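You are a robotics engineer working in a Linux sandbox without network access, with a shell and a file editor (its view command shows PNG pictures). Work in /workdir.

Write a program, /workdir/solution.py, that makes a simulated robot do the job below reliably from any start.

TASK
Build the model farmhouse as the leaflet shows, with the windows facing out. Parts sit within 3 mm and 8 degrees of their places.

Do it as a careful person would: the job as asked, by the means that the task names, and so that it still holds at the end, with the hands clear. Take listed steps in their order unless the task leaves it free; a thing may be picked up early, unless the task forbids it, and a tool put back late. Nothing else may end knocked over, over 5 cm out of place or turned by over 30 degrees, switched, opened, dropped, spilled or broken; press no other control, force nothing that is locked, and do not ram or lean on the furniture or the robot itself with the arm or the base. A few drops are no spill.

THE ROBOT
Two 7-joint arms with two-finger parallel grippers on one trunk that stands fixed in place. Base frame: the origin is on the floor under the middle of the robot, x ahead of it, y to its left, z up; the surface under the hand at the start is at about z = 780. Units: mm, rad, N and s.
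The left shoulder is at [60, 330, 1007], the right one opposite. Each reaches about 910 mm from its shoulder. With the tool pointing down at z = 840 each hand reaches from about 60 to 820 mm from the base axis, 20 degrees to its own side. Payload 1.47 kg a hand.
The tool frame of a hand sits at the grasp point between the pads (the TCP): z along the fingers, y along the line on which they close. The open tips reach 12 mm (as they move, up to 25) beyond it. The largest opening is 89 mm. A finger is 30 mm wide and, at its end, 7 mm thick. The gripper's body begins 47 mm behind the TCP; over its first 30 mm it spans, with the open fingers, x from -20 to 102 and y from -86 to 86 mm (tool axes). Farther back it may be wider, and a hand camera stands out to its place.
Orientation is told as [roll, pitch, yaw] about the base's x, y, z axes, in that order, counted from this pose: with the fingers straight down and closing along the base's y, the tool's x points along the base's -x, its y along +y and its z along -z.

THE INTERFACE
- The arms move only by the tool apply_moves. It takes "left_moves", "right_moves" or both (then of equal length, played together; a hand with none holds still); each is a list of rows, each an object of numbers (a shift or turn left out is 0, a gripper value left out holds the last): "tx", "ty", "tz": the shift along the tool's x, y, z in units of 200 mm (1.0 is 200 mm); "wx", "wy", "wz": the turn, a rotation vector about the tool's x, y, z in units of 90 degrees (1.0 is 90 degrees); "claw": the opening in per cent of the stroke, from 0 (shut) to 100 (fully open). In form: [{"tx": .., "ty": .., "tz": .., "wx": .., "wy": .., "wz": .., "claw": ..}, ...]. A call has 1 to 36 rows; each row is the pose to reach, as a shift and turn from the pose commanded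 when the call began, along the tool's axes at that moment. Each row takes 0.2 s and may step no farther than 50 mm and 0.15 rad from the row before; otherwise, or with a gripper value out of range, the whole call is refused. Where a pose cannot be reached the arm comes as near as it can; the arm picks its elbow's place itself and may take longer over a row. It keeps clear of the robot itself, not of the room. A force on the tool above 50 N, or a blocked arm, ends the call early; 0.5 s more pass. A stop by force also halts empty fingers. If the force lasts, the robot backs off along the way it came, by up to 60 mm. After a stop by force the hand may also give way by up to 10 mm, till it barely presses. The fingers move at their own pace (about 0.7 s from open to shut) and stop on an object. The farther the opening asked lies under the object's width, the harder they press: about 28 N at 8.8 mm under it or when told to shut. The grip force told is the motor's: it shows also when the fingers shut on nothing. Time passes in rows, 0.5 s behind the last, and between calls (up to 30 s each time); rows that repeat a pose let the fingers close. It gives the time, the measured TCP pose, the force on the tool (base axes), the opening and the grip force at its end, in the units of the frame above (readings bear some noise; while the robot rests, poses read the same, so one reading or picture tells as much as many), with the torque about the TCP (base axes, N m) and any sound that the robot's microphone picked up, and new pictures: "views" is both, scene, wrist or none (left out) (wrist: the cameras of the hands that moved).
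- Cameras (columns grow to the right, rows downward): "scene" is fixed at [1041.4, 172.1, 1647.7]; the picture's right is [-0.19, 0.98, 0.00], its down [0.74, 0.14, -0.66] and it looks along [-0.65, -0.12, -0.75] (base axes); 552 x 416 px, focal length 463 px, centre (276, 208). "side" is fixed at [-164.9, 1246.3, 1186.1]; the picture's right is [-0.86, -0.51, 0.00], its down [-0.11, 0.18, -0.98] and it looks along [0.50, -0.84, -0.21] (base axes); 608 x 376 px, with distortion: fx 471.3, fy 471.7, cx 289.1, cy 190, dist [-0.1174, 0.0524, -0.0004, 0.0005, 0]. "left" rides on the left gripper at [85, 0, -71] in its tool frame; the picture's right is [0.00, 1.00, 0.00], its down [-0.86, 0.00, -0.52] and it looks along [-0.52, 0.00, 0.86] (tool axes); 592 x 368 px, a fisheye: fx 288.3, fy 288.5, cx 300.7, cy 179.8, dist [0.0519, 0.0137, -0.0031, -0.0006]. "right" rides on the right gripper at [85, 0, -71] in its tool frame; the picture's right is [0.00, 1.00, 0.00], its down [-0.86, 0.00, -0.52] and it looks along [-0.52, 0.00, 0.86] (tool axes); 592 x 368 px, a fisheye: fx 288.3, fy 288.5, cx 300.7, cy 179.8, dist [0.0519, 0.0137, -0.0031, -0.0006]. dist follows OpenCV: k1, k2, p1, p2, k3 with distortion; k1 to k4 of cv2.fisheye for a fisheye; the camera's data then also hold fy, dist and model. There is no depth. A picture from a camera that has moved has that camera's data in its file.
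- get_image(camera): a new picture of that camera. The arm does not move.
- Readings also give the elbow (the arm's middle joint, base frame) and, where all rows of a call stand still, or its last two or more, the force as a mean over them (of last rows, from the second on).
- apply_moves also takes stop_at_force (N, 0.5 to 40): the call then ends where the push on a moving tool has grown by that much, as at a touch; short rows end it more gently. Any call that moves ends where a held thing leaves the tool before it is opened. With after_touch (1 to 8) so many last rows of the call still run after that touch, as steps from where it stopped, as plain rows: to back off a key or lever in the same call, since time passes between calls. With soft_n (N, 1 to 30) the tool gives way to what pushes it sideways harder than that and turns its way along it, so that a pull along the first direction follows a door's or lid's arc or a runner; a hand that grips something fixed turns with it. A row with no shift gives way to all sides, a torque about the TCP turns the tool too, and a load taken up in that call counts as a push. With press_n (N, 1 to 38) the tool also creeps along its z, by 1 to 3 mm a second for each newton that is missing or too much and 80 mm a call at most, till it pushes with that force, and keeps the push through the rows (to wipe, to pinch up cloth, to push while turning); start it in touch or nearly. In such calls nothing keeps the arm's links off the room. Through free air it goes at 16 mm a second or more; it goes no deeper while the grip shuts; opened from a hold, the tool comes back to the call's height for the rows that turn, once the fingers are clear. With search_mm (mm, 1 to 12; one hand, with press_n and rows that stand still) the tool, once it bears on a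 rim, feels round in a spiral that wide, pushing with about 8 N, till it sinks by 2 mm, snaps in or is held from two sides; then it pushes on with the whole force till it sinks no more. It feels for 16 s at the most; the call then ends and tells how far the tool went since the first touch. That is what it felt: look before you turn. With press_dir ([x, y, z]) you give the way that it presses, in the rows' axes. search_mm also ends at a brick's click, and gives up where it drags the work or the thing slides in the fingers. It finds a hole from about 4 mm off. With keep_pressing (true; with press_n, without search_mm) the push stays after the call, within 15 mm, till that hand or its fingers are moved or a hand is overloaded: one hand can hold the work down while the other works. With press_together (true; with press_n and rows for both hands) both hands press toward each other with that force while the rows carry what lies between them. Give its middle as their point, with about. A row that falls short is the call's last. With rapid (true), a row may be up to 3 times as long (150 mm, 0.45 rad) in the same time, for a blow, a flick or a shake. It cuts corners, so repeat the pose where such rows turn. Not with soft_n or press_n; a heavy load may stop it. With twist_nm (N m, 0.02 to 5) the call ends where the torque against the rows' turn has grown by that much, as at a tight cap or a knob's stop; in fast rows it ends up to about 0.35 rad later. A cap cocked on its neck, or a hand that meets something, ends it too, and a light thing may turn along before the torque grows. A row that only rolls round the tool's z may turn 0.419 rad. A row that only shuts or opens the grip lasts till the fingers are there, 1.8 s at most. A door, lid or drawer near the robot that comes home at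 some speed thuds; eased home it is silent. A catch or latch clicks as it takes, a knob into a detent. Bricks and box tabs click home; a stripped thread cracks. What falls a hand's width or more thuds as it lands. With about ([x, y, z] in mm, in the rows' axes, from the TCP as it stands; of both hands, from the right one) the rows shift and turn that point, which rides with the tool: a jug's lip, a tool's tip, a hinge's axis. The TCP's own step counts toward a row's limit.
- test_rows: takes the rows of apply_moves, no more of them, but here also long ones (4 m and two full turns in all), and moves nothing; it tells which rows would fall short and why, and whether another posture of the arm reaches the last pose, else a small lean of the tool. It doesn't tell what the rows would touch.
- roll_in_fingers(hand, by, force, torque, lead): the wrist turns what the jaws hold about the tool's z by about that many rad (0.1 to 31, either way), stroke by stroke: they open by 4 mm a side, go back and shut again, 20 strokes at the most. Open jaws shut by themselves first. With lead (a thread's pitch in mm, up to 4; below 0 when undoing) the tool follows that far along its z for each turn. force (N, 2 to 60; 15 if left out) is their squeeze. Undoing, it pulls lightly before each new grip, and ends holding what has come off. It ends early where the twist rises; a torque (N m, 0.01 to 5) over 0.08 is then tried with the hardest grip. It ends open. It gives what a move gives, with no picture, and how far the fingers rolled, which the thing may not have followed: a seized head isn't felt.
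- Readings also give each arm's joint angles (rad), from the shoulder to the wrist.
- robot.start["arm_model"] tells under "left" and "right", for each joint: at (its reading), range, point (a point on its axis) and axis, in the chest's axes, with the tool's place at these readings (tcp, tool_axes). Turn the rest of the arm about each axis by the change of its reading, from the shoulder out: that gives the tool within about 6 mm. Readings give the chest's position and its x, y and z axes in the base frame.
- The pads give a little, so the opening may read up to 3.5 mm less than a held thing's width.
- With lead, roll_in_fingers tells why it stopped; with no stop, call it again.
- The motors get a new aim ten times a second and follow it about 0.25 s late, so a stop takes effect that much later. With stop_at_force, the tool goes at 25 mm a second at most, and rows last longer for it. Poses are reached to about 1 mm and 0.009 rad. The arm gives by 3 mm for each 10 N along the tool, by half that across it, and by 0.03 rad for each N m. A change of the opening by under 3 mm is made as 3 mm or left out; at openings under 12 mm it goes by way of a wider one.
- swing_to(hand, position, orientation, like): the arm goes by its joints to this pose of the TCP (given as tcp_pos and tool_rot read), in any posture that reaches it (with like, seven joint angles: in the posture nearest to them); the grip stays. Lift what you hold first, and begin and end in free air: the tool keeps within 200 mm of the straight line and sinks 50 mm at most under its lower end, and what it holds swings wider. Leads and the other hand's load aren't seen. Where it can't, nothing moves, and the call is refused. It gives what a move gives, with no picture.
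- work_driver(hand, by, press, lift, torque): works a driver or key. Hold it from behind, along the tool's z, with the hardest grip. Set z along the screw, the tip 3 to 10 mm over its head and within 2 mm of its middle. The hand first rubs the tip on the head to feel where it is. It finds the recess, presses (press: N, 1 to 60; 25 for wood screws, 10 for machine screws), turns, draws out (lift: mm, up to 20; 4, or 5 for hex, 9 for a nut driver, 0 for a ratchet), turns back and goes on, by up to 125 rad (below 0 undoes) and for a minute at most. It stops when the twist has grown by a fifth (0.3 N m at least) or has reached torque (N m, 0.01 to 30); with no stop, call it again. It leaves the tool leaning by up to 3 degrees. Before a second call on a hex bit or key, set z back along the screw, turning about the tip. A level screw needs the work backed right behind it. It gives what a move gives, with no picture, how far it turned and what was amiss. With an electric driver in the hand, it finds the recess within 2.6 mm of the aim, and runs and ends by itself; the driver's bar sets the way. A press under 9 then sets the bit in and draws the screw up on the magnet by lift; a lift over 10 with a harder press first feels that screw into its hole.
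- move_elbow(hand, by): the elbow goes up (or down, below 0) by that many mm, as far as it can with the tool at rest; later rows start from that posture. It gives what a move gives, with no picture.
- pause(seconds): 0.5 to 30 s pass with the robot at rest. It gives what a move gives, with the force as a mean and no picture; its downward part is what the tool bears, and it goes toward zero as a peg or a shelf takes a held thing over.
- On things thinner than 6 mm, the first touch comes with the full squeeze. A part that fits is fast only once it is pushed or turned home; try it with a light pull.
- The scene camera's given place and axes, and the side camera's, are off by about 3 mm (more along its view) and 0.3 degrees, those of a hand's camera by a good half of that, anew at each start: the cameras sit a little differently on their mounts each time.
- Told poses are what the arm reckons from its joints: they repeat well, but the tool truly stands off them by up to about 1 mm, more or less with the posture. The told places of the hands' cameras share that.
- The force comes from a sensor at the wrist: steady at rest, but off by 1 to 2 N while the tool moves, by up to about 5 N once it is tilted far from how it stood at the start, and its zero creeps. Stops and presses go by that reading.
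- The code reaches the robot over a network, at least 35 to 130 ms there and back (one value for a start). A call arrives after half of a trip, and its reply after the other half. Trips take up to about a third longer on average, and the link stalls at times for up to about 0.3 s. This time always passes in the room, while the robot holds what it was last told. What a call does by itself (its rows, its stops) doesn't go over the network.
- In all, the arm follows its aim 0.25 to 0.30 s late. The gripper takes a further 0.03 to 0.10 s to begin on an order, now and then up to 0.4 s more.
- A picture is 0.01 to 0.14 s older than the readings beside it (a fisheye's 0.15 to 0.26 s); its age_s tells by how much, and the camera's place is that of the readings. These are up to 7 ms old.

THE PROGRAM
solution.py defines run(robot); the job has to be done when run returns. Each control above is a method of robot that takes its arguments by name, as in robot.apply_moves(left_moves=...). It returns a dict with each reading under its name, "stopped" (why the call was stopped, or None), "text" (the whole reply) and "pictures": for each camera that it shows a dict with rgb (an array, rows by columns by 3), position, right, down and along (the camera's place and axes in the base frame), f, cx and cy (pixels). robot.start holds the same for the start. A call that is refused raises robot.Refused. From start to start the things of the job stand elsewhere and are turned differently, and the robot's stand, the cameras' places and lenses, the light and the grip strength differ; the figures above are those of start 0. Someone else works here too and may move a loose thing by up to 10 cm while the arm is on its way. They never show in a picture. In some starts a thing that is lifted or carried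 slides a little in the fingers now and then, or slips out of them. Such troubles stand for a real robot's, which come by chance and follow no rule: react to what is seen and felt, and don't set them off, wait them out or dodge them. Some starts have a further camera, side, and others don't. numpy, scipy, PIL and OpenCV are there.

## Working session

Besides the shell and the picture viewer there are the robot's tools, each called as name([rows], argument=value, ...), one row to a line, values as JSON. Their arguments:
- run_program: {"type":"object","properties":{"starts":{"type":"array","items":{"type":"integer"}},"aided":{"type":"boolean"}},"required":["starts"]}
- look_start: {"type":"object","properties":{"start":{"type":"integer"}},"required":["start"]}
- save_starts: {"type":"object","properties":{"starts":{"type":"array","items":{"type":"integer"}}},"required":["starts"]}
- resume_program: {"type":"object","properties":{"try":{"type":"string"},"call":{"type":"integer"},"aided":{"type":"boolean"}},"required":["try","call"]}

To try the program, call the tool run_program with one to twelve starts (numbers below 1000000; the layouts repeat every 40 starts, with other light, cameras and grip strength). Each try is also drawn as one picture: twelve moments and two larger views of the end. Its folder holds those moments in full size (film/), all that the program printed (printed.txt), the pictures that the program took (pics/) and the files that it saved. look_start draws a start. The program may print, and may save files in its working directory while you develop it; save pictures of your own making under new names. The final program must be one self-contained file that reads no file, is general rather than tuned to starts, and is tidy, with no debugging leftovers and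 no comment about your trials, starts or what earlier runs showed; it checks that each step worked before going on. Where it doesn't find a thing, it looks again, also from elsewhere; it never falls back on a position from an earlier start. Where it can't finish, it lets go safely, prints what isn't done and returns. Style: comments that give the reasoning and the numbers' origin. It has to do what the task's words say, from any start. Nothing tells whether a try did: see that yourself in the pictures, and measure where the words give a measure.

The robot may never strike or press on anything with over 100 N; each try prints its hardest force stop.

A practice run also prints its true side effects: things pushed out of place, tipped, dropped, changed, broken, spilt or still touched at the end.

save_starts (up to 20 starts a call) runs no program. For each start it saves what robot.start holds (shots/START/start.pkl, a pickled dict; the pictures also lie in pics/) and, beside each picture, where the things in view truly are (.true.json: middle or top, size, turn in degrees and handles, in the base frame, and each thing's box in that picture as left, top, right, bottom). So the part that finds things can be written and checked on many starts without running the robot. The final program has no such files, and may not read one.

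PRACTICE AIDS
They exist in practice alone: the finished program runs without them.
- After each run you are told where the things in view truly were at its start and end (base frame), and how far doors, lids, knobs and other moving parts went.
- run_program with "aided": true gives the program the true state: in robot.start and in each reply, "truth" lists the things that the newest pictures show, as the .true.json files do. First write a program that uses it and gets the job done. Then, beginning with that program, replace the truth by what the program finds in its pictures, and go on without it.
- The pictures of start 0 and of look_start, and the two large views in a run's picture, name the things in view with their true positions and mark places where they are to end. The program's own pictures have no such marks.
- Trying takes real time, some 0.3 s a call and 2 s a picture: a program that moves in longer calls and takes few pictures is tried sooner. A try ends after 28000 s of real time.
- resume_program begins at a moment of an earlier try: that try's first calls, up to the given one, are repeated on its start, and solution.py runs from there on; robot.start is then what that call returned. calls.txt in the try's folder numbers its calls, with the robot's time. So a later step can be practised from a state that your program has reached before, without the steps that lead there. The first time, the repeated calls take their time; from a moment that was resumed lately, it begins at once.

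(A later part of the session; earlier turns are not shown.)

```bash
cd /workdir; cat src/h_handle.py
```

```text
# ----------------------------------------------------------------------------------------------
# Taking a part and setting it down.
# ----------------------------------------------------------------------------------------------
# Shutting 6 mm under a part's width grips with about 20 N, some thirty times the roof's weight.
SQUEEZE = 6
# The longest pins and notches engage over 10 mm.
ENTRY = 12
# How far a part on the ground, one in a hand, and the house may be from where they are thought to be (see fit).
ON_GROUND, IN_AIR, STANDING = (3, 3, 1, 1, 1, 3), (2, 2, 2, 1.5, 1.5, 1.5), (2, 2, 1.5, 0.3, 0.3, 1)


def go(scene, arm, goal, gap=None):
    """Takes the hand to the goal, and gives the picture from there."""
    arrived = scene.travel(arm, goal, gap, look=True)
    if not arrived and not arm.load:
        scene.park(arm)
        arrived = scene.travel(arm, goal, gap, look=True)
    if not arrived:
        arm.refused.append(goal)
        raise Trouble(f'the {arm.name} arm has no way to where it is needed')
    return arm.view


def move(arm, goal, step=15, look=False):
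    """A short straight move that is known to be free."""
    stopped = arm.follow(line(arm.pose, goal, step), look=look)
    if stopped:
        raise Trouble(f'the {arm.name} arm was stopped ({stopped})')
    return arm.view


def lower(arm, T, start, step, beyond=0):
    """From start mm above T, goes down to T and a little beyond, till it feels a touch; gives how far
    above T it ended. A stop takes 0.25 s, in which rows of 1 mm add 4 N and rows of 2.5 mm add 10 N.
    The joints stick by up to 0.5 mm; that drops out if the move before this one went down too."""
    top = raised(T, start)
    arm.follow([*line(arm.pose, top, 5), top, *line(top, raised(T, -beyond), step)], stop_at_force=2)
    return (arm.pose[:3, 3] - T[:3, 3]) @ (raised(T, 1) - T)[:3, 3]


def confirm(scene, part, view, spread=ON_GROUND):
    """Brings the part's pose up to date with a new picture. If it is not there, it counts as lost."""
    score, T = refine(part.kind, part.pose, [view], scene.solids(part), spread)
    if score > SEEN:
        part.pose = T
    elif not part.trusted:
        scene.lose(part)
        raise Trouble(f'the {part.kind.name} is no longer where it was')
    part.trusted = False


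def grasp(scene, plan, spread=ON_GROUND):
    """Shuts the fingers on the part where it is."""
    arm, part, expected = plan.arm, plan.part, plan.part.pose
    confirm(scene, part, go(scene, arm, stand_off(arm, part.pose @ plan.tool @ plan.lean), plan.gap), spread)
    part.pose = part.kind.settled(part.pose)
    distance, angle = part.kind.misfit(part.pose, expected)
    if distance > 4 or angle > 6:
        raise Trouble(f'the {part.kind.name} lies {distance:.0f} mm and {angle:.0f} degrees from where it was')
    T = part.pose @ plan.tool @ plan.lean
    scene.tried.append(T)
    move(arm, raised(T, 30), 8)
    short = lower(arm, T, 25, 2.5)
    # An early touch, as on a pad of paper beside the part, does no harm if the pads still reach over it.
    tip = apply(arm.pose, [0, 0, tip_of(plan.width)])
    if short > 1.5 and not (short < 9 and apply(part.pose, part.kind.shape.corners)[:, 2].max() > tip[2] + 3.5):
        scene.lose(part)
        raise Trouble(f'the fingers met something {short:.0f} mm above their grip on the {part.kind.name}')
    # The fingers centre the part between them; in their plane it stays where it lay.
    x, _, z = (inv(T) @ arm.pose)[:3, 3]
    arm.set_gap(plan.width - SQUEEZE)
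    arm.load, arm.grip, arm.width = part, inv(T @ shift(x, 0, z) @ inv(plan.lean)) @ part.pose, plan.width
    if abs(arm.gap - plan.width) > 3:
        arm.load = None
        arm.set_gap(plan.gap)
        scene.lose(part)
        raise Trouble(f'the fingers missed the {part.kind.name}')


def see_load(arm):
    """Measures how the load sits in the fingers; False if the picture does not tell. It can only slide and
    turn in the plane of the pads, and now and then it does, so the fit is also begun from several such slides."""
    shape, pads = arm.load.kind.shape, shift(z=tip_of(arm.width) - 7)

    def fitted(slide, spread, reaches):
        start = arm.pose @ pads @ slide @ inv(pads) @ arm.grip
        T = fit([(shape, UPRIGHT)], start, [arm.view], [], np.array(spread), reaches, arm.pose @ pads)
        return agreement(shape, T, [arm.view], []), T

    def worth(item):
        # A fit that lies farther from what was known has to score better, by up to 60 per cent.
        distance, angle = apart(item[1] @ inv(arm.grip) @ pads, arm.pose @ pads)
        return item[0] / min(1 + distance / 50 + angle / 20, 1.6)

    if not arm.holds():
        raise Trouble(f'the {arm.load.kind.name} has left the fingers')
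    fits = [fitted(shift(x, 0, z) @ turn(Y, angle), (3, 0.4, 3, 0.3, 6, 0.3), (7, 5, 3, 2, 2))
            for x, z, angle in itertools.product((0, -6, 6), (0, 5), (0, -12, 12))]
    score, T = max(*fits, *(fitted(shift(z=z), (1, 0.4, 1, 0.3, 1.5, 0.3), (4, 3, 2, 2)) for z in (0, 2.5)), key=worth)
    if score > SEEN / 2:
        arm.load.pose, arm.grip = T, inv(arm.pose) @ T
    return score > SEEN / 2


def release_gap(scene, arm, goal):
    """The opening for letting go of the load at the goal; None if the hand has no room there."""
    return opening(scene, goal @ inv(arm.grip), arm.width, scene.obstacles(arm.load), surface(arm.load.kind.shape, goal), 1)[0]


def release(arm, gap):
    """Lets go and backs off."""
    arm.load = None
    arm.set_gap(gap)
    move(arm, raised(arm.pose, HOVER / 2), 8)
    move(arm, stand_off(arm, raised(arm.pose, -HOVER / 2)))


def set_down(scene, arm, goal):
    """Lays the load on the mat. If it is not clear how it hangs, that is done by feel from higher up."""
    part = arm.load
    go(scene, arm, stand_off(arm, goal @ inv(arm.grip)))
    known = see_load(arm)
    gap = release_gap(scene, arm, goal) or arm.width + 8
    if known:
        move(arm, raised(goal @ inv(arm.grip), 25), 8)
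    short = lower(arm, goal @ inv(arm.grip), 6 if known else HOVER, 1.2, 4)
    if known and short > 4:
        raise Trouble(f'something lies where the {part.kind.name} was to be set down')
    corners = apply(part.pose, part.kind.shape.corners)
    part.pose = part.kind.levelled(part.pose, corners[corners[:, 2].argmin()])
    release(arm, gap)
    confirm(scene, part, arm.look())
    part.pose = part.kind.settled(part.pose)


def drag(scene, part, arm, T, way):
    """Draws the part along the ground by the friction of the shut fingers."""
    confirm(scene, part, go(scene, arm, stand_off(arm, T), 40))
    scene.tried.append(T)
    arm.set_gap(0)
    move(arm, raised(T, 15), 8)
    if lower(arm, T, 8, 1, 6) > -5:
        arm.follow(line(arm.pose, shift(*way) @ arm.pose, 4), press_n=5, press_dir=(-arm.pose[2, :3]).tolist())
    move(arm, stand_off(arm, arm.pose))
    arm.set_gap(40)
    scene.lose(part)


def catch_height(kind):
    """How much too high a part stands that has caught: by a notch or the trough's pit, else by a pin."""
    return COURSE / 2 if kind in (*LOGS, TROUGH) else 8


def feel_rim(arm, T, house):
    """T, corrected in height by a touch: off its place both ways, a log lies on top of the two below.
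    It goes 5 mm inward, where a push cannot lever them up, and 9 mm along, away from the balcony."""
    inward = -np.round(unit(apply(inv(house) @ T @ arm.grip, np.zeros(3))[:2]))
    beside = shift(*house[:3, :2] @ (5 * inward + 9 * np.abs(inward[::-1]))) @ T
    move(arm, raised(beside, ENTRY + 5), 5)
    error = lower(arm, beside, ENTRY + 5, 1, -4) - COURSE
    T = raised(T, error if abs(error) < 4 else 0)
    move(arm, raised(T, ENTRY + 4), 5)
    return T


def straighten(arm, T):
    """Draws the seated load to the middle of its play, which leaves the next part all of its own."""
    for _ in range(3):
        step = difference(T, arm.pose)
        if np.abs(step[:2]).max() > 0.45 or abs(step[5]) > 0.007:
            move(arm, T)


def insert(scene, arm, house, locate):
    """Sets the load into the house. locate gives its goal from a picture. The goal and the load are
    measured in the same picture, so that the errors of arm and camera drop out."""
    def aim():
        if not see_load(arm):
            raise Trouble(f'it is not clear how the {kind.name} sits in the fingers')
        goal = locate(arm.view)
        gap = release_gap(scene, arm, goal)
        if gap is None:
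            raise Trouble(f'the fingers have no room to set the {kind.name} in as they hold it')
        return goal, goal @ inv(arm.grip), gap

    kind = arm.load.kind
    # The play is 1 mm each way and nothing is chamfered. After a catch, feel round in steps of a little less.
    offsets = sorted(0.85 * grid(range(-2, 3), range(-2, 3), 0).reshape(-1, 3), key=np.linalg.norm)
    _, T, _ = aim()
    # With the short lift a log stays in the notch that it has found and draws it along till the other fits too.
    for count, lift in ((9, ENTRY), (9, 2.5), (21, ENTRY)):
        move(arm, raised(T, ENTRY + 10), 8, look=True)
        goal, T, gap = aim()
        if kind in LOGS:
            T = feel_rim(arm, T, house.pose)
        move(arm, raised(T, ENTRY), 5)
        height = ENTRY
        for offset in offsets[:count]:
            height = lower(arm, shift(*goal[:3, :3] @ offset) @ T, min(height + lift, ENTRY), 1, 4)
            if not arm.holds():
                raise Trouble(f'the {kind.name} has left the fingers')
            if height < catch_height(kind) / 2:
                straighten(arm, raised(T, height + 0.5))
                return release(arm, gap)
    raise Trouble(f'the {kind.name} catches on the way into its place')


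def is_seated(scene, part, goal, view):
    """Whether the picture shows every corner of the part much nearer its place than a catch would leave it.
    The play allows it 1 mm sideways, so the fit is told that anything more is rather a matter of height."""
    shape = part.kind.shape
    angle = np.degrees(0.7 / shape.radius)
    fits = [refine(part.kind, T, [view], scene.solids(part), (0.7, 0.7, 2, 3 * angle, 3 * angle, angle))
            for T in (goal, part.pose, shift(z=catch_height(part.kind)) @ goal)]
    score, T = max(fits, key=first)
    if score > SEEN:
        part.pose = T
    off = np.linalg.norm(apply(T, shape.corners) - apply(goal, shape.corners), axis=1).max()
    return score > SEEN and off < min(0.67 * catch_height(part.kind), 4)
```

```bash
cd /workdir; cat src/i_job.py
```

```text
# ----------------------------------------------------------------------------------------------
# The job.
# ----------------------------------------------------------------------------------------------
class Builder:
    def __init__(self, robot):
        self.arms = [Arm(robot, name) for name in ('left', 'right')]
        self.arms[0].other, self.arms[1].other = self.arms[::-1]
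        self.scene = None
        # What is built so far counts as one part with the base. Of the parts that locate others, the places are kept.
        self.house, self.places = Part(BASE, None), {BASE: UPRIGHT}
        self.wanted = [kind for kind, _, _ in STEPS]

    # Looking ------------------------------------------------------------------------------------
    def begin(self):
        """Finds the board, from the start poses or else from others as high up, and then the parts."""
        for x, yaw in ((None, 0), (350, 90), (450, 180)):
            for arm in self.arms if x else ():
                arm.follow(line(arm.pose, shift(x, 300 * arm.side, 1150) @ turn(Z, yaw * arm.side) @ DOWN), look=True)
            board = find_board([arm.view for arm in self.arms])
            if board is not None:
                self.scene = Scene(board)
                for arm in self.arms:
                    arm.cast = mat_tone(arm.view, board)
                return
        raise Trouble('the board with the kit is not to be seen')

    def view_from(self, eye, targets):
        """A picture by the nearer hand if it can, higher up if something is in the way; as a list of one or none."""
        for arm in sorted(self.arms, key=lambda arm: -arm.side * eye[1]):
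            self.scene.park(arm.other)
            for higher in (0, 60, 120):
                view = self.scene.look(arm, eye + higher * Z, targets)
                if view:
                    return [view]
        return []

    def missing(self):
        """The kinds that are still needed and not in the scene, largest first. Windows are told apart later."""
        lacking = (collections.Counter(map(plain, [self.house.kind, *self.wanted]))
                   - collections.Counter(plain(part.kind) for part in self.scene.parts))
        return sorted(lacking.elements(), key=lambda kind: -kind.shape.radius)

    def find(self, views, low, high, fallen=False):
        """Looks in the pictures for all that is missing between two corners."""
        scene, layers = self.scene, Layers(views, low, high)
        for kind, count in collections.Counter(self.missing()).items():
            lost = [part for part in scene.lost if plain(part.kind) is kind]
            for T in detect(scene, layers, kind, count, [part.pose for part in lost], fallen and bool(lost)):
                part = next((part for part in lost if max(kind.misfit(T, part.pose)) < 4), None)
                if part:
                    part.pose, part.trusted = kind.twin_near(T, part.pose), True
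                    scene.regain(part)
                else:
                    scene.parts.append(Part(kind, T))
        self.house = next((part for part in scene.parts if part.kind is self.house.kind), self.house)
        scene.lost = [part for part in scene.lost if plain(part.kind) in self.missing()]
        for part in scene.parts:
            self.read_sides(part, views)

    def survey(self, zigzag):
        """Looks over the whole board and the table round it, in a zigzag 235 mm up."""
        scene, board = self.scene, self.scene.board
        field = apply(board, grid(np.linspace(-140, 190, 8), np.linspace(-540, 540, 25), 0).reshape(-1, 3))
        eyes = [apply(board, [(-80, 90)[(k + zigzag) % 2], y, 235]) for k, y in enumerate(np.linspace(-490, 490, 12))]
        views = [view for eye in sorted(eyes, key=lambda eye: (eye[1] > 0, abs(eye[1])))
                 for view in self.view_from(eye, field[np.linalg.norm(field - eye, axis=1) < 340])]
        # Whatever the pictures no longer show in its place has been moved.
        for part in list(scene.parts):
            if refine(part.kind, part.pose, views, scene.solids(part))[0] < SEEN:
                scene.lose(part)
        self.find(views, board[:3, 3] - [170, 580, 0], board[:3, 3] + [250, 580, 0])

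    def search(self):
        """Looks for what is missing: first round where things were lost, then everywhere."""
        for part in list(self.scene.lost):
            if part in self.scene.lost:
                centre = np.array([*part.middle[:2], MAT_Z])
                targets = centre + grid(*[np.linspace(-110, 110, 7)] * 2, 0).reshape(-1, 3)
                ways = sorted(([-95, 0, 215], [-30, 95, 215], [-30, -95, 215], [75, 60, 215], [75, -60, 215]), key=lambda way: way[1])
                # Over the house the camera has to stand higher, to see what may lie on it.
                beside_house = np.linalg.norm((self.house.middle - centre)[:2]) < 200 and part is not self.house
                eye = centre + beside_house * max(self.house.kind.shape.high[2] - 70, 0) * Z
                views = [view for way in ways for view in self.view_from(eye + way, targets)]
                self.find(views, centre - 150, centre + 150, fallen=part is not self.house)
        for zigzag in (0, 1):
            if self.missing():
                self.survey(zigzag)
        # The others are low, or these pictures would have shown them.
        self.scene.lost = [part for part in self.scene.lost if part is self.house]

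    def read_sides(self, part, views):
        """Notes which sides of a long beam the pictures show plain, or that it is a window beam."""
        found = [has_windows(part.pose @ side, views, near(part.middle, self.scene.solids(part))) for side in part.unseen]
        if any(found):
            part.kind, part.pose, part.unseen = WINDOW, part.pose @ part.unseen[found.index(True)], []
        else:
            part.unseen = [side for side, windows in zip(part.unseen, found) if windows is None]

    def candidates(self, kind):
        """The loose parts that are surely of this kind; if need be, after a look at more sides of the long beams."""
        def sure():
            windows_known = sum(part.kind is WINDOW for part in self.scene.parts) >= self.wanted.count(WINDOW)
            return [part for part in self.scene.parts if part.kind is kind and (windows_known or not part.unseen)]

        for part in [part for part in self.scene.parts if part.unseen and plain(kind) is LONG]:
            for side, (out, up) in itertools.product(part.unseen, ((110, 170), (75, 150))):
                normal = -(part.pose @ side)[:3, 1]
                if not sure() and any(side is other for other in part.unseen) and normal[2] > -0.3:
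                    self.read_sides(part, self.view_from(part.middle + out * normal * [1, 1, 0] + up * Z, part.middle[None]))
        return sure()

    def track(self, parent, view):
        """Brings the house up to date with a picture, and gives the pose of the part in it that locates the next."""
        loose = self.scene.solids(self.house)
        score, T = refine(self.house.kind, self.house.pose, [view], loose, STANDING)
        if score > SEEN / 2:
            self.house.pose = T
        T = self.house.pose @ self.places[parent]
        if parent is not BASE:
            # That part has 1 mm of play itself, and may have been nudged.
            T = fit([(parent.shape, UPRIGHT)], T, [view], near(T[:3, 3], loose), np.array([1, 1, 0.2, 0.3, 0.3, 0.6]), (3, 2, 2))
        return T

    # Planning -----------------------------------------------------------------------------------
    def goals(self, kind, parent, place):
        return self.house.pose @ self.places[parent] @ place @ kind.twins

    def best_plan(self, parts, goals, bound=np.inf, askew=(0,)):
        best = None
        for part, arm, angle in itertools.product(parts, self.arms, askew):
            # Changing hands takes a few seconds.
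            change = 0.5 * (arm.pose[2, 3] > arm.other.pose[2, 3])
            plan = plan_carry(self.scene, arm, part, goals, bound - change, angle)
            if plan:
                best, bound = plan._replace(cost=plan.cost + change), plan.cost + change
        return best

    def spots(self, part, rest, count):
        """Free places on the mat, between the house and where both arms reach well."""
        return list(itertools.islice(free_spots(self.scene, part, rest, (self.house.middle + [400, 0, 0]) / 2), count))

    def spot_poses(self, part, rest, count):
        return np.reshape([T for spot in self.spots(part, rest, count) for T in both_ways(part, spot)], (-1, 4, 4))

    def plan_stage(self, part, goals, bound, askew=(0,), rest=UPRIGHT):
        """A plan that lays the part on the mat, from where it goes to the goals for less than bound."""
        best, start = None, part.pose
        for spot in self.spots(part, rest, 12):
            part.pose = spot
            onward = self.best_plan([part], goals, bound)
            part.pose = start
            plan = onward and self.best_plan([part], both_ways(part, spot), 3 * (bound - onward.cost), askew)
            if plan:
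                best, bound = plan, onward.cost + plan.cost / 3
                if bound < 2:
                    break
        return best

    # Carrying -----------------------------------------------------------------------------------
    def take(self, plan):
        self.scene.park(plan.arm.other)
        grasp(self.scene, plan)
        move(plan.arm, stand_off(plan.arm, plan.arm.pose))

    def shift_part(self, plan):
        """Carries out a plan that ends on the mat, if there is one."""
        if plan:
            self.take(plan)
            set_down(self.scene, plan.arm, plan.goal)
        return bool(plan)

    def hand_over(self, part):
        """Stands the part upright on the mat by passing it from hand to hand. False if that cannot be done."""
        scene, goals, plan = self.scene, self.spot_poses(part, UPRIGHT, 4), None
        for arm in self.arms:
            plan = plan_offer(scene, arm, arm.other, part, goals, plan.cost if plan else 40) or plan
        if not plan:
            return False
        giver, taker = plan.arm, plan.arm.other
        self.take(plan)
        go(scene, giver, plan.goal @ plan.tool)
        see_load(giver)
        with offered(scene, part, giver.pose, giver.grip, giver.gap):
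            onward = plan_carry(scene, taker, part, goals)
            if not onward:
                raise Trouble(f'the {taker.name} hand cannot take the {part.kind.name} as it is held out')
            grasp(scene, onward, IN_AIR)
        release(giver, giver.width + 8)
        scene.park(giver)
        set_down(scene, taker, onward.goal)
        return True

    def put_down(self, arm):
        """Lays the load on the mat any way that its grip allows, upright if it can, and gives the part."""
        part = arm.load
        self.scene.park(arm.other)
        for rest in (*part.kind.rests, DOWN @ arm.grip):
            goals = self.spot_poses(part, rest, 12)
            costs = awkwardness(self.scene, arm, goals @ inv(arm.grip), np.full(len(goals), arm.width)) + np.linspace(0, 2, len(goals))
            for goal in goals[np.argsort(costs)[:np.isfinite(costs).sum()]]:
                if release_gap(self.scene, arm, goal):
                    set_down(self.scene, arm, goal)
                    return part
        raise Trouble(f'there is no place to lay the {part.kind.name} down')

    def ease(self, part, goals):
        """Does one thing that helps with a part that cannot be carried to the goals as it lies. False if nothing does."""
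        upright, askew = part.kind.is_upright(part.pose), (0, -10, 10)
        if self.shift_part(self.plan_stage(part, goals, 30)) or not upright and self.hand_over(part):
            return True
        if self.shift_part(self.plan_stage(part, goals, 30, askew[1:])):
            return True
        # A part that lies on its head needs two quarter turns; one that is hard to reach is brought nearer as it lies.
        for rest in [rest for rest in part.kind.rests[1:] if rest[2, 2] > -0.5 and not upright]:
            poses = self.spot_poses(part, rest, 4)
            changed = [apart(T, part.pose)[0] > 120 or not part.kind.same_way_up(T, part.pose) for T in poses]
            if self.shift_part(self.best_plan([part], poses[changed], askew=askew)):
                return True
        plan = plan_drag(self.scene, self.arms, part)
        if plan:
            self.scene.park(plan[0].other)
            drag(self.scene, part, *plan)
            return True
        own = surface(part.kind.shape, part.pose)
        gaps = {other: clearances(other.kind.shape, other.pose, own, 45).min() for other in self.scene.parts
                if other not in (part, self.house)}
        return any(self.shift_part(self.best_plan([other], self.spot_poses(other, rest, 4), askew=askew))
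                   for other in sorted(gaps, key=gaps.get) if gaps[other] < 45 for rest in other.kind.rests)

    def side_views(self, arm, part):
        """Pictures across the part's length and from about 45 degrees, where an end that stands too high shows."""
        size = part.kind.shape.high - part.kind.shape.low
        across = part.pose[:3, np.argmin(size[:2])] if size[:2].max() > 40 else unit(arm.pose[:3, 0] * [1, 1, 0])
        ways = sorted((across, -across), key=lambda way: way @ (self.house.middle - part.middle + 150 * X))
        for (out, up), way in itertools.product(((125, 125), (95, 150), (60, 190)), ways):
            view = self.scene.look(arm, part.middle + out * way + up * Z, surface(part.kind.shape, part.pose)[::20])
            if view:
                yield view

    def fit_in(self, plan, parent, place):
        """Carries the load to the house, sets it in, and checks that it sits there."""
        arm, part = plan.arm, plan.part
        as_held = place @ part.kind.twins[np.argmin([apart(plan.goal, T)[1] for T in self.goals(part.kind, parent, place)])]
        confirm(self.scene, self.house, go(self.scene, arm, stand_off(arm, plan.goal @ inv(arm.grip))), STANDING)
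        insert(self.scene, arm, self.house, lambda view: self.track(parent, view) @ as_held)
        # The touch has told that it is seated, so one poor picture does not count against it.
        for view in itertools.islice(self.side_views(arm, part), 3):
            located = self.track(parent, view)
            if is_seated(self.scene, part, located @ as_held, view):
                break
        else:
            self.scene.lose(part)
            raise Trouble(f'the {part.kind.name} does not sit in its place')
        self.places[part.kind] = inv(self.house.pose) @ located @ place
        pieces = self.house.kind.shape.pieces + posed(self.places[part.kind], part.kind.shape.pieces)
        self.house.kind = Kind('house', pieces, spins(1), spacing=3.0, sought=BASE.shape)
        self.scene.parts.remove(part)
        self.wanted.remove(part.kind)
        self.scene.tried.clear()

    def advance(self, kind, parent, place):
        """One move toward having a part of this kind in this place. True when it is there."""
        for arm in self.arms:
            if arm.load:
                # It has given trouble, perhaps because it is not the way up that it was thought to be.
                self.scene.lose(self.put_down(arm))
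        if self.scene.lost or all(plain(part.kind) is not plain(kind) for part in self.scene.parts) or self.house.pose is None:
            self.search()
        if self.house not in self.scene.parts:
            raise Trouble('the house is not to be seen')
        parts, goals = self.candidates(kind), self.goals(kind, parent, place)
        direct = self.best_plan(parts, goals)
        # A grasp that costs over 4 is a poor one to fit a part with, so rather take it anew from a better place.
        if direct and (direct.cost < 4 or not any(self.shift_part(self.plan_stage(part, goals, direct.cost - 1)) for part in parts)):
            self.take(direct)
            self.fit_in(direct, parent, place)
            return True
        # A long beam that lies on its side may be lying on windows.
        doubtful = [part for part in self.scene.parts if part.unseen and plain(kind) is LONG and part not in parts]
        if not direct and not any(self.ease(part, goals) for part in parts + doubtful):
            # What was taken for the part may be something else, so look again.
            for part in parts + doubtful:
                self.scene.lose(part)
            raise Trouble(f'no way was found to bring a {kind.name} to its place')
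        return False

    def back_off(self):
        """After trouble: notes what has left the fingers, and lifts the hands clear."""
        for arm in self.arms:
            if arm.load and arm.holds():
                self.scene.regain(arm.load)
            elif arm.load:
                self.scene.lose(arm.load)
                arm.load = None
                arm.set_gap(arm.width + 8)
        for arm, _ in itertools.product(self.arms, range(4)):
            if self.scene.room(arm, arm.pose, arm.gap, self.scene.obstacles(arm.load)) < 20:
                arm.follow(line(arm.pose, stand_off(arm, arm.pose), 8))

    def build(self):
        self.begin()
        for kind, parent, place in STEPS:
            for _ in range(12):
                try:
                    if self.advance(kind, parent, place):
                        break
                except Trouble as trouble:
                    print(trouble)
                    self.back_off()
            else:
                raise Trouble(f'the {kind.name} could not be set in')

    def finish(self):
        """Leaves both hands empty and clear of everything."""
        for arm in self.arms if self.scene else ():
            try:
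                if arm.load:
                    self.put_down(arm)
                self.scene.park(arm)
            except Trouble as trouble:
                print(trouble)
                self.back_off()


def plain(kind):
    return LONG if kind is WINDOW else kind


def run(robot):
    cv2.setNumThreads(1)
    builder = Builder(robot)
    try:
        builder.build()
    except Trouble as trouble:
        print(f'Not done: {trouble}. Still to be set in: {", ".join(kind.name for kind in builder.wanted)}.')
    builder.finish()
```

```bash
cd /workdir; cat src/c_view.py; cat src/f_find.py
```

```text
# ----------------------------------------------------------------------------------------------
# Pictures, and fitting a shape's edges to them.
# ----------------------------------------------------------------------------------------------
class View:
    """One picture of a hand camera that stood at pose. blockers are the (solid, pose) pairs of
    the hand and its load, which may stand in the picture. cast is the camera's colour cast."""

    def __init__(self, picture, pose, blockers=(), cast=(0, 0, 0)):
        self.pose, self.blockers, self.cast = pose, list(blockers), np.float32(cast)
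        self.focal = np.array([picture['f'], picture['fy']])
        self.centre = np.array([picture['cx'], picture['cy']])
        self.dist = np.array(picture['dist'])
        self.rgb = np.asarray(picture['rgb'])
        self.size = np.array(self.rgb.shape[1::-1])
        self.smooth = cv2.GaussianBlur(self.rgb.astype(np.float32), (0, 0), 0.7)
        self.slopes = [cv2.Scharr(self.smooth, cv2.CV_32F, 1 - k, k, scale=1 / 32) for k in (0, 1)]

    @property
    def eye(self):
        return self.pose[:3, 3]

    def tones(self):
        """The picture in the terms of PAINTS, with the mat's usual tone taken off."""
        mix = np.float32([[1 / 3, 1, 0], [1 / 3, -1, 1], [1 / 3, 0, -1]])
        return np.log(self.smooth + 8) @ mix - np.float32([4.65, -0.22, 0.2]) - self.cast

    def project(self, points):
        """OpenCV's fisheye model."""
        q = (points - self.eye) @ self.pose[:3, :3]
        off_axis = np.maximum(np.hypot(q[..., 0], q[..., 1]), 1e-9)
        angle = np.minimum(np.arctan2(off_axis, q[..., 2]), 1.5)
        a2, k = angle * angle, self.dist
        scale = angle * (1 + a2 * (k[0] + a2 * (k[1] + a2 * (k[2] + a2 * k[3])))) / off_axis
        return q[..., :2] * scale[..., None] * self.focal + self.centre

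    def sees(self, points, others=(), border=4):
        pixels = self.project(points)
        seen = ((pixels > border) & (pixels < self.size - 1 - border)).all(-1)
        for solid, T in [*self.blockers, *others]:
            if seen.any():
                back = inv(T)
                seen[seen] = ~solid.hides(apply(back, self.eye), apply(back, points[seen]))
        return seen


def sample(image, pixels):
    flat = pixels.reshape(len(pixels), -1, 2).astype(np.float32)
    values = cv2.remap(image, flat, None, cv2.INTER_LINEAR, borderMode=cv2.BORDER_REPLICATE)
    return values.reshape(pixels.shape[:-1] + image.shape[2:])


def visible_edges(shape, T, view, others):
    """The edge samples that should show in the picture, and which of them lie on the outline."""
    to_eye = apply(inv(T), view.eye) - shape.edge
    distance = np.linalg.norm(to_eye, axis=1, keepdims=True)
    facing = np.einsum('ifk,ik->if', shape.edge_normals, to_eye / distance)
    front = (facing > 0) & shape.edge_bare
    outline = front.sum(1) == 1
    # The two edges of a face that looks under 2.5 px wide blur into one: keep the outer one only.
    sliver = (front & (facing * shape.edge_widths * view.focal[0] / distance < 2.5)).any(1)
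    index = np.flatnonzero(outline | (front.all(1) & shape.edge_sharp & ~sliver))
    lifted = apply(T, shape.edge[index] + 0.4 * shape.edge_out[index])
    index = index[view.sees(lifted, [(shape, T), *others])]
    return index, outline[index], (sliver & shape.edge_sharp)[index]


def match_edges(shape, T, view, visible, reach):
    """Looks across each visible edge sample, up to reach px, for the picture's edge. Gives the
    points, how many px they move across the edge per mm, the px to go, a weight of 0 to 1, and
    the weight that a perfect edge would have there."""
    index, outline, sliver = visible
    points = apply(T, shape.edge[index])
    pixels = view.project(points)
    per_mm = (view.project(points[:, None] + 0.1 * np.eye(3)) - pixels[:, None]) / 0.1
    along = np.einsum('ik,ikj->ij', shape.edge_way[index] @ T[:3, :3].T, per_mm)
    end_on = np.linalg.norm(along, axis=1) < 0.2 * np.linalg.norm(per_mm, axis=(1, 2))
    along = unit(along)
    across = along[:, ::-1] * [1, -1]
    steps = np.arange(-np.ceil(reach) - 1, np.ceil(reach) + 1.1, 0.5)
    grid = (pixels[:, None, None] + steps[:, None, None] * across[:, None, None]
            + np.array([-1.0, 1.0])[:, None] * along[:, None, None])
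    dx, dy = (sample(slope, grid).mean(2) for slope in view.slopes)
    slope_across = np.linalg.norm(dx * across[:, None, :1] + dy * across[:, None, 1:], axis=2)
    slope_along = np.linalg.norm(dx * along[:, None, :1] + dy * along[:, None, 1:], axis=2)
    # Contrast counts against the local brightness, so that dark parts and dim rooms score alike.
    light = sample(view.smooth, grid[:, :, 0]).mean(2) + 30
    contrast = np.maximum(slope_across - 1.5 * slope_along - 1.0, 0) / light
    before, here, after = slope_across[:, :-2], slope_across[:, 1:-1], slope_across[:, 2:]
    strength = np.where((here >= before) & (here > after), contrast[:, 1:-1], 0)
    strength = strength / (strength + 0.04)
    best = (strength * np.exp(-(steps[1:-1] / reach) ** 2)).argmax(1)
    a, b, c, strength = (v[np.arange(len(best)), best] for v in (before, here, after, strength))
    offset = steps[1:-1][best] + 0.25 * (a - c) / np.minimum(a - 2 * b + c, -1e-6) * (strength > 0)
    wanted = np.where(outline, 1, 0.6) * np.where(sliver, 0.4, 1) * ~end_on
    return points, np.einsum('ikj,ij->ik', per_mm, across), offset, strength * wanted, wanted


def twist_rows(points, per_mm, origin):
    """How the edge offsets change with a nudge about origin."""
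    return np.hstack([per_mm, np.cross(points - origin, per_mm)])




def fit(body, T, views, others, spread, reaches=(8, 5, 3, 2, 2), frame=None):
    """Moves a rigid body, a list of (shape, pose in the body), from T till its edges lie on those
    in the pictures. spread is how far T may be off: three shifts and three turns, along the axes
    of frame (by default the base's axes, through the body's middle)."""
    frame = shift(*apply(T @ body[0][1], body[0][0].middle)) if frame is None else frame
    stiffness = 1 / np.concatenate([spread[:3], np.radians(spread[3:])]) ** 2
    axes, held, moved = np.kron(np.eye(2), frame[:3, :3]), inv(frame) @ T, np.zeros(6)
    for count, reach in enumerate(reaches):
        placed = [(shape, T @ local) for shape, local in body]
        if count % 3 == 0:
            visible = [[visible_edges(*item, view, [*others, *placed[:k], *placed[k + 1:]]) for view in views]
                       for k, item in enumerate(placed)]
        normal, pull = np.diag(stiffness), -stiffness * moved
        for item, by_view in zip(placed, visible):
            for view, edges in zip(views, by_view):
                if len(edges[0]):
                    points, per_mm, offset, weight, _ = match_edges(*item, view, edges, reach)
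                    weight = weight / (1 + (offset / (0.35 * reach)) ** 2)
                    rows = twist_rows(points, per_mm, frame[:3, 3] + axes[:3, :3] @ moved[:3]) @ axes
                    normal += rows.T @ (rows * weight[:, None])
                    pull += rows.T @ (weight * offset)
        moved += np.linalg.solve(normal, pull)
        T = nudge(frame, axes @ moved) @ held
    return T


def calibrate(picture, gap):
    """The camera's true place on its mount, from where its picture shows the fingers' outline."""
    view, both, links = View(picture, CAMERA), Shape(fingers(gap), 1.5), Solid(linkage(gap))
    # The mount is off by about 1 mm across the view, 1.7 mm along it, and 0.1 degrees.
    stiffness, moved = 1 / np.array([1, 1, 1.7, 0.002, 0.002, 0.002]) ** 2, np.zeros(6)
    for reach in (7, 5, 4, 3, 2, 2, 1.5, 1.5):
        view.pose = CAMERA @ nudge(UPRIGHT, moved)
        index, outline, _ = visible_edges(both, UPRIGHT, view, [(links, UPRIGHT)])
        behind = both.edge[index] + 0.6 * both.edge_out[index]
        behind += 60 * unit(behind - view.eye)
        keep = outline & ~both.hides(view.eye, behind) & ~links.hides(view.eye, behind)
        points, per_mm, offset, weight, _ = match_edges(both, UPRIGHT, view, (index[keep], True, False), reach)
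        weight = 4 * weight / (1 + (offset / (0.35 * reach)) ** 2)
        rows = -twist_rows(points, per_mm, view.eye) @ np.kron(np.eye(2), CAMERA[:3, :3])
        moved += np.linalg.solve(rows.T @ (rows * weight[:, None]) + np.diag(stiffness),
                                 rows.T @ (weight * offset) - stiffness * moved)
    return nudge(UPRIGHT, moved)


# ----------------------------------------------------------------------------------------------
# Finding parts in the pictures.
# ----------------------------------------------------------------------------------------------
SEEN, FOUND, SURE = 0.22, 0.3, 0.45


def likeness(tones, paint, level=1.0):
    """0 to 1. Upright faces (level 0) are darker, and light and shade leave brightness a weak clue."""
    bright, warm, yellow = PAINTS[paint]
    misfit = (((tones[..., 0] - bright + 0.75 * (1 - level)) / 0.5) ** 2 + ((tones[..., 2] - yellow) / 0.12) ** 2
              + ((tones[..., 1] - warm) / (0.3 if paint == 'red' else 0.1)) ** 2)
    return np.exp(-misfit / 2)


def facing_tones(shape, T, view, others, chosen):
    """The tones at those of the chosen face samples that the picture shows, and which they are."""
    points, normals = apply(T, shape.face + 0.3 * shape.face_normal), shape.face_normal @ T[:3, :3].T
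    shown = chosen & (dot(unit(view.eye - points), normals) > 0.3)
    shown[shown] = view.sees(points[shown], [(shape, T), *others])
    return (sample(view.tones, view.project(points[shown])[:, None])[:, 0] if shown.any() else np.zeros((0, 3))), shown


def agreement(shape, T, views, others):
    """How well the pictures bear out the shape at T, from 0 to 1. It takes the paint, and edges both
    along and across it, so that the table's rim is no beam. What is hardly seen scores low."""
    sparse = np.isin(shape.face_paint, list(PAINTS)) & (np.arange(len(shape.face)) % 4 == 0)
    found, asked, paints = np.zeros(3), np.zeros(3), [np.zeros(min(sparse.sum() // 40, 8) + 2)]
    # Upright edges are short and faint, and those at the foot are lost in shadow.
    height = shape.edge @ T[2, :3]
    worth = np.where(np.abs(shape.edge_way @ T[2, :3]) > 0.7, 0.02, np.where(height < height.min() + 2, 0.3, 1))
    for view in views:
        visible = visible_edges(shape, T, view, others)
        if len(visible[0]):
            _, _, offset, weight, wanted = match_edges(shape, T, view, visible, 2)
            direction = np.abs(shape.edge_way[visible[0]]).argmax(1)
            found += np.bincount(direction, worth[visible[0]] * np.minimum(weight / 0.7, wanted) * np.exp(-(offset / 1.4) ** 2), 3)
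            asked += np.bincount(direction, worth[visible[0]] * wanted, 3)
        tones, shown = facing_tones(shape, T, view, others, sparse)
        level = np.maximum(shape.face_normal[shown] @ T[2, :3], 0)
        for paint in set(shape.face_paint[shown]):
            own = shape.face_paint[shown] == paint
            paints.append(likeness(tones[own], paint, level[own]))
    edges = np.exp(np.average(np.log((found + 0.3) / (asked + 1.5)), weights=np.sqrt(asked) + 1e-6))
    return edges * np.sqrt(np.concatenate(paints).mean())


def views_of(shape, T, views, most=5):
    """The pictures that show the shape at T nearest and most fully."""
    points = apply(T, shape.face[::len(shape.face) // 16])
    worth = {view: view.sees(points).mean() / np.linalg.norm(view.eye - points.mean(0)) for view in views}
    return sorted(filter(worth.get, views), key=worth.get, reverse=True)[:most]


def near(point, solids, reach=110):
    return [(solid, T) for solid, T in solids if np.linalg.norm(apply(T, solid.middle) - point) < solid.radius + reach]


def overlap(shape, T, solids):
    """The share of the shape that would lie inside other things."""
    inner = apply(T, (shape.face - 1.7 * shape.face_normal)[::5])
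    inside = np.zeros(len(inner), bool)
    for solid, at in near(inner.mean(0), solids, shape.radius):
        inside |= solid.gaps(apply(inv(at), inner)).min(1) < 0
    return inside.mean()


class Layers:
    """The pictures thrown onto level planes and averaged there. An edge or a paint that is really
    at a plane's height falls on the same cell from all pictures; all else is smeared."""
    CELL, STEP, WAYS, RIM = 2.0, 4.5, 8, 64

    def __init__(self, views, low, high):
        self.views, self.low = views, np.asarray(low[:2]) - self.RIM * self.CELL
        self.shape = tuple((((np.asarray(high[:2]) - low[:2]) / self.CELL + 2 * self.RIM) // 8 * 8 + 8).astype(int))
        self.layers, self.open = {}, []
        for view in views:
            rays = grid(*[np.linspace(-2, 2, 201)] * 2, 1).reshape(-1, 3)
            points = apply(view.pose, 400 * unit(rays))
            hidden = view.project(points[~view.sees(points, border=-1000)])
            mask = np.full(view.size[::-1], 1, np.float32)
            for u, v in hidden[((hidden > -8) & (hidden < view.size + 8)).all(1)].round().astype(int):
                cv2.circle(mask, (u, v), 8, 0, -1)
            self.open.append(cv2.copyMakeBorder(mask[4:-4, 4:-4], 4, 4, 4, 4, cv2.BORDER_CONSTANT, value=0))

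    def layer(self, k):
        """For the k-th plane above the table: the edges' strength in each direction, and each paint."""
        if k not in self.layers:
            total = np.zeros((self.WAYS + len(PAINTS), *self.shape), np.float32)
            count = np.full(self.shape, 0.15, np.float32)
            for view, unhidden in zip(self.views, self.open):
                # Only the cells within 300 mm of the camera are sharp enough. Their pixels vary smoothly.
                first = np.clip((view.eye[:2] - 300 - self.low) / self.CELL // 8 * 8, 0, self.shape).astype(int)
                last = np.minimum(first + 304, self.shape)
                if (last <= first).any():
                    continue
                coarse = grid(*(low + self.CELL * (np.arange(a, b, 4) + 1.5) for low, a, b in zip(self.low, first, last)),
                              TABLE_Z + k * self.STEP)[:, :, 0]
                known = np.dstack([view.project(coarse), np.clip(3 * unit(view.eye - coarse)[..., 2] - 1.6, 0, 1)])
                fine = cv2.resize(known.astype(np.float32), None, fx=4, fy=4, interpolation=cv2.INTER_LINEAR)
                tones, weight = sample(view.tones, fine[..., :2]), sample(unhidden, fine[..., :2]) * fine[..., 2]
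                slopes = [cv2.Scharr(tones * np.float32([1, 1.5, 1.5]), cv2.CV_32F, n, 1 - n, scale=1 / 32) for n in (0, 1)]
                xx, xy, yy = (cv2.transform(slopes[i] * slopes[j], np.ones((1, 3))) for i, j in ((0, 0), (0, 1), (1, 1)))
                size = np.sqrt(np.hypot(xx - yy, 2 * xy))
                strength, cos, sin = weight * size / (size + 0.08), (xx - yy) / (size ** 2 + 1e-9), 2 * xy / (size ** 2 + 1e-9)
                window = np.s_[first[0]:last[0], first[1]:last[1]]
                for n, angle in enumerate(np.arange(self.WAYS) * 2 * np.pi / self.WAYS):
                    total[n][window] += strength * np.maximum(3 * (cos * float(np.cos(angle)) + sin * float(np.sin(angle))) - 2, 0)
                planes = np.moveaxis(np.ascontiguousarray(np.moveaxis(tones, -1, 0)), 0, -1)
                for n, paint in enumerate(PAINTS, self.WAYS):
                    total[n][window] += weight * likeness(planes, paint, 0.8)
                count[window] += weight
            self.layers[k] = (255 * total / count).astype(np.int16)
        return self.layers[k]

    def cells(self):
        """The points that are searched."""
        return grid(*(low + self.CELL * np.arange(self.RIM, n - self.RIM) for low, n in zip(self.low, self.shape)), 0)[:, :, 0]

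    def mean(self, points, channels, height):
        total = np.zeros(np.subtract(self.shape, 2 * self.RIM), np.int16)
        cells = np.round(points[:, :2] / self.CELL).astype(int) + self.RIM
        for (i, j), k, channel in zip(cells, np.round((points[:, 2] + height - TABLE_Z) / self.STEP).astype(int), channels):
            total += self.layer(k)[channel, i:i + total.shape[0], j:j + total.shape[1]]
        return total.astype(np.float32) / (255 * max(len(points), 1))

    def search(self, kind, rests, supports):
        """Poses at which the kind's edges and paints, as seen from above, turn up; the best first.
        supports maps the heights on which it might lie to the cells where it might."""
        shape, cells, found = kind.sought, self.cells(), []
        for rest in rests:
            rest = lying(shape, rest)
            edges, ways, faces, paints = template(shape, rest)
            lengthwise = np.abs(ways % 180 - 90) < 45
            period = min([360, *(abs(heading(same[:3, 0])) for same in (rest @ twin @ inv(rest) for twin in kind.twins[1:])
                                 if same[2, 2] > 0.99)])
            yaws = np.linspace(0, period, int(np.ceil(period * shape.radius / 270)), endpoint=False)
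            for height, allowed in supports.items():
                best, best_yaw = np.zeros(allowed.shape, np.float32), np.zeros(allowed.shape)
                for yaw in yaws:
                    way = np.round((ways + yaw) / 180 * self.WAYS).astype(int) % self.WAYS
                    score = self.mean(apply(turn(Z, yaw), faces), self.WAYS + paints, height)
                    for group in (lengthwise, ~lengthwise):
                        score *= self.mean(apply(turn(Z, yaw), edges[group]), way[group], height)
                    best_yaw[score > best] = yaw
                    np.maximum(best, score, out=best)
                best *= allowed
                peaks = np.argwhere((best == cv2.dilate(best, np.ones((7, 7)))) & (best > 0.015))
                found += [(best[i, j], shift(*cells[i, j, :2], height) @ turn(Z, best_yaw[i, j]) @ rest) for i, j in peaks]
        return sorted(found, key=lambda item: -item[0])


def lying(shape, rest):
    """The pose in which the shape, turned by rest, lies on the origin."""
    middle = apply(rest, shape.middle)
    return shift(-middle[0], -middle[1], -apply(rest, shape.corners)[:, 2].min()) @ rest


def template(shape, T):
    """A few dozen points of edges (with the heading across each) and of faces (with their paints)
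    that show from above when the shape is at T."""
    def spread(keep, most):
        return np.flatnonzero(keep)[np.linspace(0, keep.sum() - 1, min(most, keep.sum())).astype(int)]

    above, up = apply(inv(T), [0, 0, 5000]), T[2, :3]
    rise = shape.edge_normals @ up
    edges = spread(((rise > 0.3).any(1) & shape.edge_sharp | (rise > 0.05).any(1) & (rise < 0.05).any(1)) & (np.abs(shape.edge_way @ up) < 0.6)
                   & ~shape.hides(above, shape.edge + 0.5 * shape.edge_out), 56)
    faces = spread((shape.face_normal @ up > 0.3) & np.isin(shape.face_paint, list(PAINTS))
                   & ~shape.hides(above, shape.face + 0.5 * shape.face_normal), 24)
    return (apply(T, shape.edge[edges]), heading(shape.edge_way[edges] @ T[:3, :3].T) + 90,
            apply(T, shape.face[faces]), np.array([list(PAINTS).index(paint) for paint in shape.face_paint[faces]]))


def refine(kind, T, views, solids, spread=(4, 4, 3, 8, 8, 8), reaches=(6, 4, 3, 2, 2)):
    """The part fitted to the pictures from T on, and how well it then agrees with them."""
    views, others = views_of(kind.shape, T, views), near(apply(T, kind.shape.middle), solids)
    T = fit([(kind.shape, UPRIGHT)], T, views, others, np.array(spread), reaches)
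    return agreement(kind.shape, T, views, others), T


def detect(scene, layers, kind, wanted, last_places, fallen):
    """The poses of up to so many parts of this kind. One that has fallen may lie or lean on other things."""
    views, solids, tried = layers.views, scene.solids(), []
    # A part that was left in the house may seem to reach a little into it.
    fitted = [item for item in (refine(kind, T, views, solids) for T in last_places) if overlap(kind.shape, item[1], solids) < 0.4]
    rests = [*kind.rests, *(propped(kind) if fallen else ())]
    for _, T in layers.search(kind, rests, supports(scene, layers.cells(), kind, fallen)):
        sure = len(tried) >= 3 + 2 * wanted + 10 * fallen and len(best_apart(kind, fitted, SURE)) >= wanted
        if sure or len(tried) >= 12 + 5 * wanted + 30 * fallen:
            break
        repeated = any(np.linalg.norm(T[:3, 3] - U[:3, 3]) < 12 and apart(kind.twin_near(T, U), U)[1] < 20 - 8 * fallen for U in tried)
        if not repeated and overlap(kind.shape, T, solids) < 0.1:
            tried.append(T)
            score, T = refine(kind, T, views, solids)
            # A part that has slid off the rim leans, which the level template does not.
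            if 0.25 * SURE < score < SURE:
                score, T = max((score, T), *(refine(kind, U, views, solids) for U in leanings(kind, tried[-1])), key=first)
            if overlap(kind.shape, T, solids) < 0.1:
                fitted.append((score, T))
    return [right_way_up(kind, T, views, solids, fallen) for T in best_apart(kind, fitted, FOUND)[:wanted]]


def propped(kind):
    """The ways in which a part may lie with one end raised on something."""
    ways = []
    for rest in kind.rests:
        size = np.ptp(apply(rest, kind.shape.corners), axis=0)
        for axis, length in ((Y, size[0]), (X, size[1])):
            for angle in (14, -14, 28, -28, 42, -42) if length > 60 else ():
                T = turn(axis, angle) @ rest
                if all(((T @ kind.twins)[:, 2, :3] @ U[2, :3]).max() < 0.999 for U in ways):
                    ways.append(T)
    return ways


def right_way_up(kind, T, views, solids, fallen):
    """Of the ways in which the part fills the same space as at T, the one that suits the pictures best."""
    middle, size, tried = shift(*kind.shape.middle), kind.shape.high - kind.shape.low, []
    for R in sorted(Rotation.create_group('O').as_matrix(), key=lambda R: -np.trace(R)):
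        U = T @ middle @ np.block([[R, np.zeros((3, 1))], [np.zeros(3), 1]]) @ inv(middle)
        lies = kind.rest_angle(U) < kind.rest_angle(T) + 10
        if lies and np.abs(np.abs(R) @ size - size).max() < 3.5 and all(kind.misfit(U, other)[1] > 45 for other in tried):
            tried.append(U)
    fitted = [refine(kind, U, views, solids, (3, 3, 3, 5, 5, 5)) for U in tried]
    if fallen and kind in MARKS:
        fitted = [(score * 2 ** shows_mark(kind, U, views, solids), U) for score, U in fitted]
    # Parts are laid out upright, so another way up has to score clearly better.
    _, T = max(fitted, key=lambda item: item[0] * (1 if kind.is_upright(item[1]) else 0.8))
    return kind.settled(T)


def shows_mark(kind, T, views, solids):
    """Up to 1 if the pictures show the part's coloured mark where T has it, down to -1 if they do not.
    From over 300 mm a mark blurs into the body, so such pictures have no say."""
    (mark, body, own), others = MARKS[kind], [(kind.shape, T), *near(T[:3, 3], solids)]
    reds = [facing_tones(mark, T, view, others, True)[0][:, 1] for view in views if np.linalg.norm(view.eye - T[:3, 3]) < 300]
    votes = [np.clip(2 * (np.median(red) - body) / (own - body) - 1, -1, 1) for red in reds if len(red) > 0.2 * len(mark.face)]
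    return sum(votes) / max(len(votes), 1)


def has_windows(T, views, others):
    """Whether the -y side of the long beam at T has windows; None if no picture shows that side.
    Their red over green lies about 0.35 under that of the larch beside them."""
    shape, differences = WINDOW.shape, []
    side = (shape.face_normal[:, 1] < -0.9) & (np.abs(shape.face[:, 2]) < 5)
    panes, wood = side & (shape.face_paint == 'window'), side & (np.abs(np.abs(shape.face[:, 0]) - 19) > 8)
    for view in views_of(shape, T, views, 8):
        on_panes, on_wood = (facing_tones(shape, T, view, others, chosen)[0] for chosen in (panes, wood))
        if len(on_panes) > 0.4 * panes.sum() and len(on_wood) > 20 and np.linalg.norm(view.eye - T[:3, 3]) < 380:
            differences.append(np.median(on_wood[:, 1]) - np.median(on_panes[:, 1]))
    return np.median(differences) > 0.16 if differences else None


def first(items):
    return items[0]


def leanings(kind, T):
    middle, along = apply(T, kind.shape.middle), T[:3, np.argmax(kind.shape.high - kind.shape.low)]
    return [about(middle, turn(axis, s * angle)) @ T for axis, angle in ((along, 25), (np.cross(along, Z), 8)) for s in BOTH]


def best_apart(kind, fitted, least):
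    """The fitted poses that score enough, the best first, without those that lie in a better one."""
    kept = []
    for score, T in sorted(fitted, key=lambda item: -item[0]):
        if score > least and overlap(kind.shape, T, [(kind.shape, U) for U in kept]) < 0.1:
            kept.append(T)
    return kept


def supports(scene, cells, kind, fallen):
    """For each height at which a part's lowest point might be, the cells at which its middle might."""
    on_board = (scene.ground(cells) == MAT_Z).astype(np.uint8)
    # The table ends 25 mm before the board, and nothing lies behind the leaflet.
    x, y = np.moveaxis(apply(inv(scene.board), cells)[..., :2], -1, 0)
    free = (x > BOARD.low[0] - 25) & ~((x > LEAFLET_PLACE[0, 3]) & (np.abs(y - LEAFLET_PLACE[1, 3]) < LEAFLET.high[1]))
    low, high = free & (cv2.erode(on_board, np.ones((5, 5))) == 0), free & (cv2.dilate(on_board, np.ones((21, 21))) > 0)
    found = {TABLE_Z: low, (TABLE_Z + MAT_Z) / 2: low & high, MAT_Z: high}
    if fallen:
        points = np.vstack([np.zeros((0, 3)), *(surface(part.kind.shape, part.pose) for part in scene.parts)])
        index = np.round((points[:, :2] - cells[0, 0, :2]) / Layers.CELL).astype(int)
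        inside, tops = ((index >= 0) & (index < free.shape)).all(1), np.zeros(free.shape)
        np.maximum.at(tops, tuple(index[inside].T), points[inside, 2])
        tops = ndimage.maximum_filter(tops, 15)
        found.update({height: free & (tops > height - 3) for height in np.arange(MAT_Z + Layers.STEP, tops.max() + 3, Layers.STEP)})
    return found
```

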